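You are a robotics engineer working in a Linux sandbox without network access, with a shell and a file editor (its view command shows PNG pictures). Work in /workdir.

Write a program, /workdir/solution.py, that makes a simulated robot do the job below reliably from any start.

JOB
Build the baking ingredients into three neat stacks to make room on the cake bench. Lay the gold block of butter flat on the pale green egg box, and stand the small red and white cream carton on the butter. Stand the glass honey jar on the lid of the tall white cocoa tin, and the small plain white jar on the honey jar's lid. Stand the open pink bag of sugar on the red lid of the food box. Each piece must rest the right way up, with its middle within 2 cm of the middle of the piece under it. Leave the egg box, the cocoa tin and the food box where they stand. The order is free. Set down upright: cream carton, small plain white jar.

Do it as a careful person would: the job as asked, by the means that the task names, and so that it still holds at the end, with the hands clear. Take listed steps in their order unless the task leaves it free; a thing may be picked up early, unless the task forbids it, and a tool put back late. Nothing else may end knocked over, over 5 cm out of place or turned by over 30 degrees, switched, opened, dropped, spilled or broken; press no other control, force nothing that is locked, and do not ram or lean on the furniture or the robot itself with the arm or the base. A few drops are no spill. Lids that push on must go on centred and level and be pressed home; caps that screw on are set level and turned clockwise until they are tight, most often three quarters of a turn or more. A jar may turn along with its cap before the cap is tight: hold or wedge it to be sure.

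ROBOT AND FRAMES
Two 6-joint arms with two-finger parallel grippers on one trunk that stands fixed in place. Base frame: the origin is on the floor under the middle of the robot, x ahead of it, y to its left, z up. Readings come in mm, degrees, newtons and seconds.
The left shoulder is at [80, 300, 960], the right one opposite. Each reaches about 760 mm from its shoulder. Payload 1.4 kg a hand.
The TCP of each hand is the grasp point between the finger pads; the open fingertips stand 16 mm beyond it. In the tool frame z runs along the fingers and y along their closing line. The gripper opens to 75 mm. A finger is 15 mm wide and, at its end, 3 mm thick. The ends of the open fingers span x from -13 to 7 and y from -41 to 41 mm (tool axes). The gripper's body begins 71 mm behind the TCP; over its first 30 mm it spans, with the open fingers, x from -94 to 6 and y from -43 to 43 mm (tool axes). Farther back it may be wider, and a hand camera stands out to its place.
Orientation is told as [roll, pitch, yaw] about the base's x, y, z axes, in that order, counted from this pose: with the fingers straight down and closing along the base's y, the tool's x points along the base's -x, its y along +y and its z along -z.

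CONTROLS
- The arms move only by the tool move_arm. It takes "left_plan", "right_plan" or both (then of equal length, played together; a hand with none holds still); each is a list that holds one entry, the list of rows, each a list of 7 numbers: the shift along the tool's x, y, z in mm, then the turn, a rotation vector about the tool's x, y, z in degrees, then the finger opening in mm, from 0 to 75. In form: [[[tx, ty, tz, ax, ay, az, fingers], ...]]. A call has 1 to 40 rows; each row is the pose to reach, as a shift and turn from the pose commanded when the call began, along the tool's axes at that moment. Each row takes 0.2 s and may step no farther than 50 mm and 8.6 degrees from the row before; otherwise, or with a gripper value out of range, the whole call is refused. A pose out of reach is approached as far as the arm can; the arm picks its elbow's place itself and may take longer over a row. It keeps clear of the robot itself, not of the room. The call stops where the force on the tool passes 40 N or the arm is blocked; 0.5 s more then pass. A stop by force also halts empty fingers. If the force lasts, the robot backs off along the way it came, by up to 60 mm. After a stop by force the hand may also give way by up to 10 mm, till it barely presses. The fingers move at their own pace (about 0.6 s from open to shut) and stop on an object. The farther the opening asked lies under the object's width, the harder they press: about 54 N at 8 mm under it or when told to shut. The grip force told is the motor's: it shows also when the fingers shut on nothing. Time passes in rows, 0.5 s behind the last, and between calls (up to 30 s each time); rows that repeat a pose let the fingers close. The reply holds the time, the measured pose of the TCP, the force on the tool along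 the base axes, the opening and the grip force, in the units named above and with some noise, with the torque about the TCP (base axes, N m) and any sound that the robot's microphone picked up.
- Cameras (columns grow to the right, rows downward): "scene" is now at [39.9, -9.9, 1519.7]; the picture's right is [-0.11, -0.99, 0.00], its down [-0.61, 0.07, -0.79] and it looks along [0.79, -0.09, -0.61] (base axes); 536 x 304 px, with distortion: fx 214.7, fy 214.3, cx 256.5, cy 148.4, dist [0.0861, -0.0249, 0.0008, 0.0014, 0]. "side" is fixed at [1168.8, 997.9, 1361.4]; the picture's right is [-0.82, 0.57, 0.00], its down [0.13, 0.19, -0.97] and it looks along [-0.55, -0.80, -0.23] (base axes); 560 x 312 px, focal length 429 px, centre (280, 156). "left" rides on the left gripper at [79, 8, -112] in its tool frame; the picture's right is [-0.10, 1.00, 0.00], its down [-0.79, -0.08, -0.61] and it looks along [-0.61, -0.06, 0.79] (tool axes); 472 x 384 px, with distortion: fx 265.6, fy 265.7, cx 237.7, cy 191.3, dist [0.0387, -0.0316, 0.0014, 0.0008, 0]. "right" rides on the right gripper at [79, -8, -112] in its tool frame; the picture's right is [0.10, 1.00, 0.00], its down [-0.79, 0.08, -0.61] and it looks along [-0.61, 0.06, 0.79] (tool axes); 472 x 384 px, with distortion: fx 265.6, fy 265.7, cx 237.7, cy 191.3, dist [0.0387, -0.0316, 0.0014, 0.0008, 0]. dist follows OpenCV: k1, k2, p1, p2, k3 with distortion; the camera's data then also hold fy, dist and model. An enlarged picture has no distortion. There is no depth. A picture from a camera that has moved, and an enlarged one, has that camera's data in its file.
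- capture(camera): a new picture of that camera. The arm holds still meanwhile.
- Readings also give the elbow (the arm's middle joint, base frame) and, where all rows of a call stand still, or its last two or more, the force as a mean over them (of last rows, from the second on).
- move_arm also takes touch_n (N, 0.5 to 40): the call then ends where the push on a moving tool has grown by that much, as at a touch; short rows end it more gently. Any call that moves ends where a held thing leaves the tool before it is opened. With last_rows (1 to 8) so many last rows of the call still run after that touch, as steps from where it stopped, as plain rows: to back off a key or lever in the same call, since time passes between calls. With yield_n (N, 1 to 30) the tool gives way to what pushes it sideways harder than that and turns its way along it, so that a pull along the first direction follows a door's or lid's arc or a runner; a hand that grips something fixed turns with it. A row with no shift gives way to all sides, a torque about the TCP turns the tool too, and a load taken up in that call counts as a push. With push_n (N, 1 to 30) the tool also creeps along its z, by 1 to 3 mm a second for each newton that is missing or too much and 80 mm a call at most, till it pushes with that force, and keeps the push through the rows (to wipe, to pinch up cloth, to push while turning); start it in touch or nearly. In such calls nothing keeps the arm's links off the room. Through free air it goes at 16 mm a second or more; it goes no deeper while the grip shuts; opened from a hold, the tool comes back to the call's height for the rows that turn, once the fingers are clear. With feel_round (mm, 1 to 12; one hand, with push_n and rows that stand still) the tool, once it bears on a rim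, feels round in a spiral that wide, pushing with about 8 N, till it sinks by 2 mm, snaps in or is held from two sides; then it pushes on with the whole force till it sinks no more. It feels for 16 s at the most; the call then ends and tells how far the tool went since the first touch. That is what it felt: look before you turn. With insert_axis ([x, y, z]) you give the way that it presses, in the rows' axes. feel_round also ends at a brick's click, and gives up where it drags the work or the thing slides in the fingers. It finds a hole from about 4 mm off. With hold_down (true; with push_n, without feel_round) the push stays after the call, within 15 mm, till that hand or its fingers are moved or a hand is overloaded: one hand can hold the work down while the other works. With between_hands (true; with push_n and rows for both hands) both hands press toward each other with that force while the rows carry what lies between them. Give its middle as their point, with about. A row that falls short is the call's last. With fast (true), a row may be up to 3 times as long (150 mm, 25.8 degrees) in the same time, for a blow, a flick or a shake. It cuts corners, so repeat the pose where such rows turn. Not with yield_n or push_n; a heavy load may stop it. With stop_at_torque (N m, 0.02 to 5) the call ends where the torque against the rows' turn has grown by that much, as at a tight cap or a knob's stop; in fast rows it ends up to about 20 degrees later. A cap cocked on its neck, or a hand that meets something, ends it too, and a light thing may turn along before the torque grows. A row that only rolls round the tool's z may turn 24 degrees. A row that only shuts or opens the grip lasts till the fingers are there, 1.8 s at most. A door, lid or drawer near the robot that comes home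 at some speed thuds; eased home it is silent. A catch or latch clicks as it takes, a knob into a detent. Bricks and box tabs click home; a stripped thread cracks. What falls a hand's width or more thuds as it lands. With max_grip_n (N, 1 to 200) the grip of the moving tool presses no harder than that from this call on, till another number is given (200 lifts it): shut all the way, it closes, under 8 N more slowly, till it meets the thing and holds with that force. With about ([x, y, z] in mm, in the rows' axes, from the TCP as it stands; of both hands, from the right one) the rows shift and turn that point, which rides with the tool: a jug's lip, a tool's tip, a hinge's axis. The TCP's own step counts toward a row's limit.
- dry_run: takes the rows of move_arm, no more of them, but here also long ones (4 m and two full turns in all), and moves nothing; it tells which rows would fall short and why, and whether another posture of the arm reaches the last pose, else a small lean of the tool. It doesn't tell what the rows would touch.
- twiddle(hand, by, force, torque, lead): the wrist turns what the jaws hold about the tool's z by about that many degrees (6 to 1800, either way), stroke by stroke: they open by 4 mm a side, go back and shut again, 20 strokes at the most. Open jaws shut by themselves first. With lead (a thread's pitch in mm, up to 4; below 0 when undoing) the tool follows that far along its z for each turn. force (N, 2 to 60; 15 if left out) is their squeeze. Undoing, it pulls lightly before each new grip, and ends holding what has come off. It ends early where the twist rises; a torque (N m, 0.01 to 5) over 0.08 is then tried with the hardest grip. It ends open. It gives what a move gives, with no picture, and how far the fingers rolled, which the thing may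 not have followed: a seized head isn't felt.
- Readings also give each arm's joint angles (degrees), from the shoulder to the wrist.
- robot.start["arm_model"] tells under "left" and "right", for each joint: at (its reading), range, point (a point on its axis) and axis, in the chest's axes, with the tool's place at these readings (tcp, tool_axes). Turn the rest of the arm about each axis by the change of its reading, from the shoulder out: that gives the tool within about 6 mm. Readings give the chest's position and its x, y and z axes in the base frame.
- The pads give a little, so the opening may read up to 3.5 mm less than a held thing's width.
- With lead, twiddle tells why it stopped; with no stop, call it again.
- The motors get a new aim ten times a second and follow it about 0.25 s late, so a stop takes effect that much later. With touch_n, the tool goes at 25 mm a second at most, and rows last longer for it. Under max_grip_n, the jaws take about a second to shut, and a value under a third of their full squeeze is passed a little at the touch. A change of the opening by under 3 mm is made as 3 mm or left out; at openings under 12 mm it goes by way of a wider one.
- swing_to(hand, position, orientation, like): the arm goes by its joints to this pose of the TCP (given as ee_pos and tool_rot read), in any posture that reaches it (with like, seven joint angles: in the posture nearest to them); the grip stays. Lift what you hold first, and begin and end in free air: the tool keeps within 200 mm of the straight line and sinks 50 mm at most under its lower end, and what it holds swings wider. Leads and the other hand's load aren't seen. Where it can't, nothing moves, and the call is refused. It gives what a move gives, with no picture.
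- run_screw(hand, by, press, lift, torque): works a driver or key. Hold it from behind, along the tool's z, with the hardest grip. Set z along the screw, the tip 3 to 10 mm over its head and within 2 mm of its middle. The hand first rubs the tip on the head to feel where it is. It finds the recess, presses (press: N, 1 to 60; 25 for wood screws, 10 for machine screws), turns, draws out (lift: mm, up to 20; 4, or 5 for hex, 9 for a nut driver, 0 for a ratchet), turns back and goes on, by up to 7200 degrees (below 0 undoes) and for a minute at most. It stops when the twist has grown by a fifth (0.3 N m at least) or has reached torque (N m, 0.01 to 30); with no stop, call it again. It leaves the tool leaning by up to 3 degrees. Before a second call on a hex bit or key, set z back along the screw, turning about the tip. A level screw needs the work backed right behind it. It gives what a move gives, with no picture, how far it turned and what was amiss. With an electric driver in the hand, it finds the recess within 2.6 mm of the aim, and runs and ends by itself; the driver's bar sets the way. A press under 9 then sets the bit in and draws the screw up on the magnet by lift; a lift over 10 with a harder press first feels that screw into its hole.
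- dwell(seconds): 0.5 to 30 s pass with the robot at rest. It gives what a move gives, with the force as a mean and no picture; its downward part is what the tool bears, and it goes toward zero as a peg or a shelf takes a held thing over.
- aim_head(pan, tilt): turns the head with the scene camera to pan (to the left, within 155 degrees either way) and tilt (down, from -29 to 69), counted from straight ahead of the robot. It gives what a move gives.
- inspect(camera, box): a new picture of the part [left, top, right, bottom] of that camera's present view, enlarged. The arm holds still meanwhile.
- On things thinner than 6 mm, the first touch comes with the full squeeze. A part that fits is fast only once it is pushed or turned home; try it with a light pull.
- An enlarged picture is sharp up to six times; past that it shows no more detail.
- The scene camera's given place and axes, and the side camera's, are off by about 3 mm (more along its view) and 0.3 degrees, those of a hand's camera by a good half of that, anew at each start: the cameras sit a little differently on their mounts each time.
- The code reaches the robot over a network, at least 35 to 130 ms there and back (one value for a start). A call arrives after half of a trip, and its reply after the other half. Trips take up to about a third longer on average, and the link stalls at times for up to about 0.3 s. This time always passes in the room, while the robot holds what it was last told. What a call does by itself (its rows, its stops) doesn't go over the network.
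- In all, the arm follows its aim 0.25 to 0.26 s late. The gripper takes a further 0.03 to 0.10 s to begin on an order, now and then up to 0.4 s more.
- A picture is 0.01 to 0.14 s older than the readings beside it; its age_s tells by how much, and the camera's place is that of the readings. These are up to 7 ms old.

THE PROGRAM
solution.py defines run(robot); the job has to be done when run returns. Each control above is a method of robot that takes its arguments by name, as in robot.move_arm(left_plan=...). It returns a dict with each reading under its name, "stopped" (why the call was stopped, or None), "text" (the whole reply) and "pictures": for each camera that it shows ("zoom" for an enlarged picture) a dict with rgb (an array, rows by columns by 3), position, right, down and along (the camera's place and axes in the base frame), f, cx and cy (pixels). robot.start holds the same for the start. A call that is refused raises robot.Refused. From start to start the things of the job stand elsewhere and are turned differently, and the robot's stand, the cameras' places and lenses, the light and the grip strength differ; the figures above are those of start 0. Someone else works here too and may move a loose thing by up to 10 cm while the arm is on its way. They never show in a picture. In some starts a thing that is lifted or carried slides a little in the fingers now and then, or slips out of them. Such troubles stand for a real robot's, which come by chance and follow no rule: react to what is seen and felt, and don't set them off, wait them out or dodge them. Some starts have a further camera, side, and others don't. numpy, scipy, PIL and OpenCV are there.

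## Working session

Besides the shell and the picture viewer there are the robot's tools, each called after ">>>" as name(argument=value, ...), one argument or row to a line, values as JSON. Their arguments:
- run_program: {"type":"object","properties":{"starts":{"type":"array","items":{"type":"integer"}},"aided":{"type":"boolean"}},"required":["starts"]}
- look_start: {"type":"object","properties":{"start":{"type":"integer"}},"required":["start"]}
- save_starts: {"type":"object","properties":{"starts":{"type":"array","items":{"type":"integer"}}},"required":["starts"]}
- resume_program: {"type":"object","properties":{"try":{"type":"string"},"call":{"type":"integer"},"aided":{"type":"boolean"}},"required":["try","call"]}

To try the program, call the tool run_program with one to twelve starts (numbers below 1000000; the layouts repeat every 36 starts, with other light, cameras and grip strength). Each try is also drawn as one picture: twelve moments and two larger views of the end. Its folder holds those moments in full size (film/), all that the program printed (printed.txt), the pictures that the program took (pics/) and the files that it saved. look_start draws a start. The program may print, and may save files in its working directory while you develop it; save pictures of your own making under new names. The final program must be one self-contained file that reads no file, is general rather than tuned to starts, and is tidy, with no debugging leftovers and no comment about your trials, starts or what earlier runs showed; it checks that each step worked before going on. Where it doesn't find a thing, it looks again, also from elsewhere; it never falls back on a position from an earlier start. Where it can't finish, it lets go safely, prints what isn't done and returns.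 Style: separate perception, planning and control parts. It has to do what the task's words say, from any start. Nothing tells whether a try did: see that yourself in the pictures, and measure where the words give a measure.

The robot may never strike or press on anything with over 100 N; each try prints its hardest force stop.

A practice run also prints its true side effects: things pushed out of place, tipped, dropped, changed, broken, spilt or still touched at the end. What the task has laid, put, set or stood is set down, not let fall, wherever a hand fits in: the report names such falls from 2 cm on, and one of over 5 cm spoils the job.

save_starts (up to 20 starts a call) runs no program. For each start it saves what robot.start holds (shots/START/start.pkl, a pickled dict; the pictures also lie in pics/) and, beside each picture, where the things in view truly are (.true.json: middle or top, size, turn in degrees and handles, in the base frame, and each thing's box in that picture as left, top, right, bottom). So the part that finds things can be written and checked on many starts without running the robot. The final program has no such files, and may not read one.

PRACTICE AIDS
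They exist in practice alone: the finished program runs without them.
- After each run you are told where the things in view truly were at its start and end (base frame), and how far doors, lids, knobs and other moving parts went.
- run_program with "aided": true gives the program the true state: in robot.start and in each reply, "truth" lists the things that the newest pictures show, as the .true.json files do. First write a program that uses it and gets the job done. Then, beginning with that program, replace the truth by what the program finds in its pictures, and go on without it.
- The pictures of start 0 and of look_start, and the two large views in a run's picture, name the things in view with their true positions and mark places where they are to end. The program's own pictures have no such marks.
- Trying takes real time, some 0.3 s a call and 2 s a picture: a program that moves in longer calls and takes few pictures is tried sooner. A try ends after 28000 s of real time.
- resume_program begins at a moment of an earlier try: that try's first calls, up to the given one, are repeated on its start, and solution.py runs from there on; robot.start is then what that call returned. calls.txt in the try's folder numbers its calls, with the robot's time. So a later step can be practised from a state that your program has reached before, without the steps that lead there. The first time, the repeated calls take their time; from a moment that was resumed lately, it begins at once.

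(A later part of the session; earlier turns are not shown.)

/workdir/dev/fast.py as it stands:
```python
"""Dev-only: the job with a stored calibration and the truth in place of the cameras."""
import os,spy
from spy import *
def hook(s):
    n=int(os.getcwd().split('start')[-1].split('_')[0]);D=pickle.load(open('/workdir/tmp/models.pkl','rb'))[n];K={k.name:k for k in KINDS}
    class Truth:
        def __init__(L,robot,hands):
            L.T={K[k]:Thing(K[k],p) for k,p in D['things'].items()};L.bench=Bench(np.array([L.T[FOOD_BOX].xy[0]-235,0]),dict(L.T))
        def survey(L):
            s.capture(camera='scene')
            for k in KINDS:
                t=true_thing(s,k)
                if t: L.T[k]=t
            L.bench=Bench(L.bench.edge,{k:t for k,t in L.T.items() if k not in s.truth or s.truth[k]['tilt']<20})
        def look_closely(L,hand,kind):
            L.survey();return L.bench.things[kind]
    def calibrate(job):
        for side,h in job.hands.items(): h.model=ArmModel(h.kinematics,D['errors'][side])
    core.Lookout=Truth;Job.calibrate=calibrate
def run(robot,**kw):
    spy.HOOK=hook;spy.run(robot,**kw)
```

```bash
cd /workdir; ls; ls runs | tail -20; wc -l src/*.py; cat solution.py; cat src/70_control.py
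```

```text
dev
pics
runs
shots
solution.py
src
start0
tmp
008_start10
008_start11
008_start2
008_start3
008_start4
008_start5
008_start6
008_start7
008_start8
008_start9
009_start10
009_start4
009_start8
010_start1
010_start5
010_start7
011_start1
011_start2
011_start5
011_start7
  185 src/10_geometry.py
  174 src/20_things.py
   98 src/30_pictures.py
   57 src/40_colour.py
  135 src/42_outline.py
   82 src/44_find.py
  114 src/50_calib.py
  124 src/55_eyes.py
  268 src/60_planning.py
  115 src/70_control.py
  104 src/80_job.py
 1456 total
import sys; sys.path.insert(0,'/workdir/dev')
import fast
fast.Job.MOST_MOVES=6
def run(robot): fast.run(robot)


# ======================================================================================
# Control
# ======================================================================================

def pose_gap(wanted, found):
    """Shift and turn from one pose to another, along the base's axes."""
    return six_of(frame(wanted[:3, 3] - found[:3, 3], wanted[:3, :3] @ found[:3, :3].T))


def small_steps(poses):
    """The poses after the first, with more put between them where a step is too long for a row."""
    result = []
    for before, after in zip(poses, poses[1:]):
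        step = six_of(np.linalg.inv(before) @ after)
        count = int(max(length(step[:3]) / 48, length(step[3:]) / 8.3)) + 1
        result += [before @ nudge(step * i / count) for i in range(1, count + 1)]
    return np.array(result)


class Hand:
    """Drives one soft arm to true stances: each joint is commanded ahead by what friction and the load take."""

    FREE, LADEN, CAREFUL = 42.0, 24.0, 10.0  # paces, mm a row
    GIVE = 3.283 / np.array([80, 80, 80, 10, 10, 10])  # degrees for each newton and mm a degree of lever
    MOST_LAG = np.array([1.5, 2.5, 2.5, 4, 3, 3])

    def __init__(self, robot, side):
        start = robot.start
        chest = frame(start["chest position"], np.array(start["chest axes"]).T)
        self.robot, self.side = robot, side
        self.kinematics = Kinematics(start["arm_model"][side], chest)
        self.model = ArmModel(self.kinematics)
        self.joints, self.play = self.kinematics.at, np.zeros(6)
        self._read(start)
        self.command = self.read_pose
        self.stance = np.r_[self.read_pose[:3, 3], 0, 0, 0]
        self.lag, self.load = np.zeros(6), 0.0
        self.fingers = WIDE_OPEN

    def _read(self, reply):
        rotation = Rotation.from_euler("xyz", reply[f"{self.side}_tool_rot"], degrees=True).as_matrix()
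        self.read_pose = frame(reply[f"{self.side}_ee_pos"], rotation @ FINGERS_DOWN)
        joints = self.kinematics.inverse(self.read_pose)[0]
        self.play = np.clip(self.play + self.joints - joints, -ArmModel.PLAY, ArmModel.PLAY)
        self.joints = joints
        self.opening = reply[f"{self.side}_opening"]

    @property
    def pose(self):
        """Where the tool truly is."""
        return self.model.correction(self.joints, self.play) @ self.read_pose

    @property
    def error(self):
        return pose_gap(stance_frames(self.stance), self.pose)

    def _commands(self, stances, loads):
        joints = self.model.solve(stance_frames(stances))[0]
        return self.kinematics.forward(joints + self.lag + loads * self.GIVE * self.kinematics.rises(joints))

    def _play(self, poses, **options):
        """Send poses as rows; gives the reason if the robot stopped."""
        poses = small_steps([self.command, *poses])
        for first in range(0, len(poses), 40):
            part = poses[first:first + 40]
            rows = [[*row, self.fingers] for row in six_of(np.linalg.inv(self.command) @ part).round(3).tolist()]
            reply = self.robot.move_arm(**{f"{self.side}_plan": [rows]}, **options)
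            self._read(reply)
            if reply["stopped"]:
                self.command = self.read_pose
                return reply["stopped"]
            self.command = part[-1]
        return None

    def go(self, waypoints, pace, load=None):
        """Move through stances, easing in and out of each; on the way take up another load."""
        load = self.load if load is None else load
        legs = []
        for start, end in zip([self.stance, *waypoints], np.array(waypoints, float)):
            count = int(max(1.5 * stance_distance(start, end) / pace, 1.5 * abs(load - self.load))) + 1
            share = np.arange(1, count + 1)[:, None] / count
            legs.append(start + (end - start) * share * share * (3 - 2 * share))
        stances = np.concatenate(legs + [legs[-1][-1:]])
        stopped = self._play(self._commands(stances, np.linspace(self.load, load, len(stances) + 1)[1:, None]))
        self.load = load
        if stopped:
            self.stance = stances[np.argmin(length(stances[:, :3] - self.pose[:3, 3]))]
            self.lag, self.load = np.zeros(6), 0.0
            raise Trouble(f"the {self.side} arm stopped: {stopped}")
        self.stance = stances[-1]

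    def settle(self, tolerance=1.2):
        """Take out what sag and friction leave; gives the distance that remains."""
        for _ in range(6):
            error = self.error
            if length(error[:3]) < tolerance and length(error[3:]) < 0.6 * tolerance:
                break
            missing = self.model.solve(stance_frames(self.stance))[0] - self.joints - self.play
            if self.load:
                rises = self.kinematics.rises(self.joints)
                more = (missing @ rises) / (self.GIVE * rises @ rises)
                self.load += more
                missing -= more * self.GIVE * rises
            self.lag = np.clip(self.lag + missing, -self.MOST_LAG, self.MOST_LAG)
            self.go([self.stance], self.CAREFUL)
        return length(self.error[:3])

    def set_fingers(self, opening, **options):
        self.fingers = opening
        self._play([self.command] * 4, **options)

    def wait(self):
        self._read(self.robot.dwell(seconds=0.5))
```

```bash
cd /workdir; cat src/80_job.py; cat dev/fast.py; cat dev/spy.py
```

```text
# ======================================================================================
# The job
# ======================================================================================

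class Job:
    MOST_MOVES = 12

    def __init__(self, robot):
        self.hands = {side: Hand(robot, side) for side in SIDES}
        for side, hand in self.hands.items():
            back = hand.stance - [60, 0, 0, 0, 0, 0]
            hand.go([back, shifted(back, up=100), on_side(side, PARKED)], Hand.FREE)
        self.lookout = Lookout(robot, self.hands)

    @property
    def bench(self):
        return self.lookout.bench

    def calibrate(self):
        grain = Grain(self.lookout.panorama)
        for side, hand in self.hands.items():
            sightings = []
            for stance in on_side(side, SIGHTING_STANCES):
                hand.go([stance], Hand.FREE)
                hand.wait()
                sightings.append(self.lookout.sighting(hand))
            hand.go([on_side(side, PARKED)], Hand.FREE)
            calibration = Calibration(hand.kinematics, grain)
            calibration.add_all(sightings)
            hand.model = calibration.model
            self.lookout.casts[side] = np.median([colour_cast(self.lookout.hand_view(hand, s).picture) for s in sightings], axis=0)

    def travel(self, hand, goal):
        hand.go(route(hand.model, hand.stance, goal, self.bench), Hand.FREE)

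    def take(self, hand, move):
        """Grip a piece and lift it; gives the piece as the tool holds it."""
        kind = move.piece.kind
        self.travel(hand, shifted(move.pick, back=STANDOFF))
        hand.settle(2.0)
        piece = self.lookout.look_closely(hand, kind)
        if length(piece.xy - move.piece.xy) > 8:
            raise Trouble(f"the {kind.name} has been moved")
        heading = move.pick[3] + (wrap(piece.yaw - move.piece.yaw, kind.symmetry) if kind.symmetry else 0)
        pick = grip_stances(piece.pose[:3, 3], move.grip[None], heading)[0, 0]
        for back in (STANDOFF * 0.8, 0):
            hand.go([shifted(pick, back=back)], Hand.CAREFUL)
            hand.settle()
        hand.set_fingers(0.0, max_grip_n=kind.squeeze)
        load = Thing(kind, np.linalg.inv(hand.pose) @ piece.pose)
        self.check_hold(hand, move)
        self.lookout.bench = self.bench.without(kind)
        hand.go([pick], Hand.CAREFUL, load=kind.weight)
        hand.go([shifted(pick, up=LIFT)], Hand.CAREFUL)
        hand.settle(3.0)
        self.check_hold(hand, move)
        return load

    def check_hold(self, hand, move):
        kind = move.piece.kind
        if not -12 < hand.opening - kind.width_at(move.grip[0]) < 6:
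            raise Trouble(f"the {hand.side} hand does not hold the {kind.name}")

    def set_down(self, hand, move, load, empty_lag):
        hand.go([shifted(move.place, up=10)], Hand.CAREFUL)
        hand.settle(2.0)
        hand.go([shifted(move.place, up=-3)], Hand.CAREFUL / 2)
        hand.go([shifted(move.place, up=-3)], Hand.CAREFUL, load=0.0)
        self.lookout.bench = self.bench.with_thing(move.goal)
        hand.set_fingers(WIDE_OPEN)
        hand.go([shifted(hand.stance, back=STANDOFF)], Hand.CAREFUL)

    def carry_out(self, move):
        hand = self.hands[move.side]
        load = self.take(hand, move)
        empty_lag = np.zeros(6)
        hand.go(route(hand.model, hand.stance, shifted(move.place, up=LIFT), self.bench, load), Hand.LADEN)
        hand.settle(2.0)
        self.check_hold(hand, move)
        self.set_down(hand, move, load, empty_lag)

    def work(self):
        self.calibrate()
        planner = Planner({side: hand.model for side, hand in self.hands.items()})
        for _ in range(self.MOST_MOVES):
            self.lookout.survey()
            move = planner.next_move(self.bench)
            if move is None:
                break
            hand = self.hands[move.side]
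            try:
                self.carry_out(move)
            except Trouble as trouble:
                print(f"Trouble: {trouble}.")
                hand.go([hand.stance], Hand.CAREFUL, load=0.0)
                hand.set_fingers(WIDE_OPEN)
                hand.go([shifted(hand.stance, back=40)], Hand.CAREFUL)
            self.travel(hand, on_side(move.side, PARKED))


def run(robot):
    Job(robot).work()
"""Dev-only: the job with a stored calibration and the truth in place of the cameras."""
import os,spy
from spy import *
def hook(s):
    n=int(os.getcwd().split('start')[-1].split('_')[0]);D=pickle.load(open('/workdir/tmp/models.pkl','rb'))[n];K={k.name:k for k in KINDS}
    class Truth:
        def __init__(L,robot,hands):
            L.T={K[k]:Thing(K[k],p) for k,p in D['things'].items()};L.bench=Bench(np.array([L.T[FOOD_BOX].xy[0]-235,0]),dict(L.T))
        def survey(L):
            s.capture(camera='scene')
            for k in KINDS:
                t=true_thing(s,k)
                if t: L.T[k]=t
            L.bench=Bench(L.bench.edge,{k:t for k,t in L.T.items() if k not in s.truth or s.truth[k]['tilt']<20})
        def look_closely(L,hand,kind):
            L.survey();return L.bench.things[kind]
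    def calibrate(job):
        for side,h in job.hands.items(): h.model=ArmModel(h.kinematics,D['errors'][side])
    core.Lookout=Truth;Job.calibrate=calibrate
def run(robot,**kw):
    spy.HOOK=hook;spy.run(robot,**kw)
"""Dev-only logging round the program in core.py."""
import sys,pickle,time,json,traceback; sys.path.insert(0,'/workdir/dev')
import core
from core import *
from xlib import watchdog
np.set_printoptions(linewidth=220,suppress=True,precision=1)
NAMES={'butter pack':BUTTER,'egg box':EGG_BOX,'light cream carton':CARTON,'honey jar':HONEY_JAR,'small jar':SMALL_JAR,'bag of sugar':SUGAR,'cocoa tin':COCOA_TIN,'food box':FOOD_BOX}
class Spy:
    def __init__(s,robot):
        s.r=robot;s.start=robot.start;s.Refused=robot.Refused;s.truth={};s.t=0;s.n=0;s.last=robot.start;s.note(robot.start);s.rec=[]
    def note(s,r):
        s.t=r.get('time_s',s.t)
        if 'left_ee_pos' in r: s.last=r
        for o in r.get('truth') or []:
            if o['name'] in NAMES:
                k=NAMES[o['name']];old=s.truth.get(k);s.truth[k]=o
                if old and (length(np.subtract(old['centre'],o['centre']))>1.5 or abs(old['tilt']-o['tilt'])>1):
                    print(f'      truth {k.name}: {old["centre"]} -> {o["centre"]} foot {o["foot_top_z"][0]} yaw {o["yaw"]} tilt {o["tilt"]}')
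    def __getattr__(s,name):
        f=getattr(s.r,name)
        def call(**kw):
            r=f(**kw);s.n+=1;s.note(r)
            for k in r:
                if 'reach' in k or 'sound' in k or 'heard' in k: print('      !',k,r[k])
            if r.get('stopped'): print('      ! stopped',r['stopped'])
            return r
        return call
def true_thing(spy,k):
    o=spy.truth.get(k)
    return o and Thing.standing(k,o['centre'][:2],o['yaw'],o['foot_top_z'][0])
def wrap_method(cls,name,before=None,after=None):
    f=getattr(cls,name)
    def g(*a,**kw):
        if before: before(*a,**kw)
        r=f(*a,**kw)
        if after: after(r,*a,**kw)
        return r
    setattr(cls,name,g)
def say(m): return m and f'{m.piece.kind.name}:{m.side} grip{m.grip} pick{m.pick[:4]} place{m.place[:4]} cost {m.cost:.1f}'+('' if m.goal.foot>915 else ' PARK')
P=lambda p:(p.rgb,p.pose,p.focal,p.centre,p.valid)
def run(robot,verbose=True,seconds=3000):
    sys.stdout=open('log.txt','w',buffering=1);watchdog(seconds);spy=Spy(robot);T=lambda:f'[{spy.t:6.1f} #{spy.n}]'
    def state(h): return f'{h.side[0]} at{h.pose[:3,3]} err{h.error} dq{(h.kinematics.inverse(h.command)[0]-h.joints)} load {h.load:.1f} open {h.opening} f{np.array(spy.last[h.side+"_wrist_force"])}'
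    if verbose: wrap_method(Hand,'go',after=lambda r,h,w,p,**k:print(T(),'  go',len(w),p,state(h)))
    wrap_method(Hand,'settle',after=lambda r,h,*a:print(T(),' settled',state(h)))
    wrap_method(Hand,'set_fingers',after=lambda r,h,*a,**k:print(T(),' fingers',a,k,state(h),spy.last[h.side+'_grasp_force']))
    wrap_method(Planner,'next_move',after=lambda r,*a:print(T(),'MOVE',say(r)))
    def updated(r,L,kinds,views):
        line=[]
        for k in kinds:
            t,tt=L.bench.things.get(k),true_thing(spy,k)
            if t is None: line.append(f'{k.name[:5]} LOST');continue
            b=belief(t,views,L.bench.others(k),1)[1]
            line.append(f'{k.name[:5]} {b:.2f} '+(f'{t.pose[:3,3]-tt.pose[:3,3]}'+(f'{wrap(t.yaw-tt.yaw,k.symmetry):.0f}d' if k.symmetry else '') if tt else f'@{t.pose[:3,3]}'))
        print(T(),'SEEN',' | '.join(line))
        spy.rec.append(dict(n=spy.n,kinds=[k.name for k in kinds],views=[P(v.picture) for v in views],casts=dict(L.casts),edge=L.bench.edge,bench={k.name:t.pose for k,t in L.bench.things.items()},truth={k.name:o for k,o in spy.truth.items()}))
    wrap_method(Lookout,'update',after=updated)
    spy.moves=[]
    wrap_method(Hand,'_play',before=lambda h,*a,**k:setattr(h,'q0',h.joints),after=lambda r,h,p,**k:spy.moves.append(dict(side=h.side,n=spy.n,q0=h.q0,q=h.joints,cmds=h.kinematics.inverse(np.array(p))[0],load=h.load,opening=h.opening,f=spy.last[h.side+'_wrist_force'],read=spy.last[h.side+'_joint angles'])))
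    if HOOK: HOOK(spy)
    try: core.run(spy)
    except Exception: traceback.print_exc(file=sys.stdout)
    print(T(),'END cpu',time.process_time())
    pickle.dump(spy.rec,open('rec.pkl','wb'));pickle.dump(spy.moves,open('moves.pkl','wb'))
HOOK=None
```

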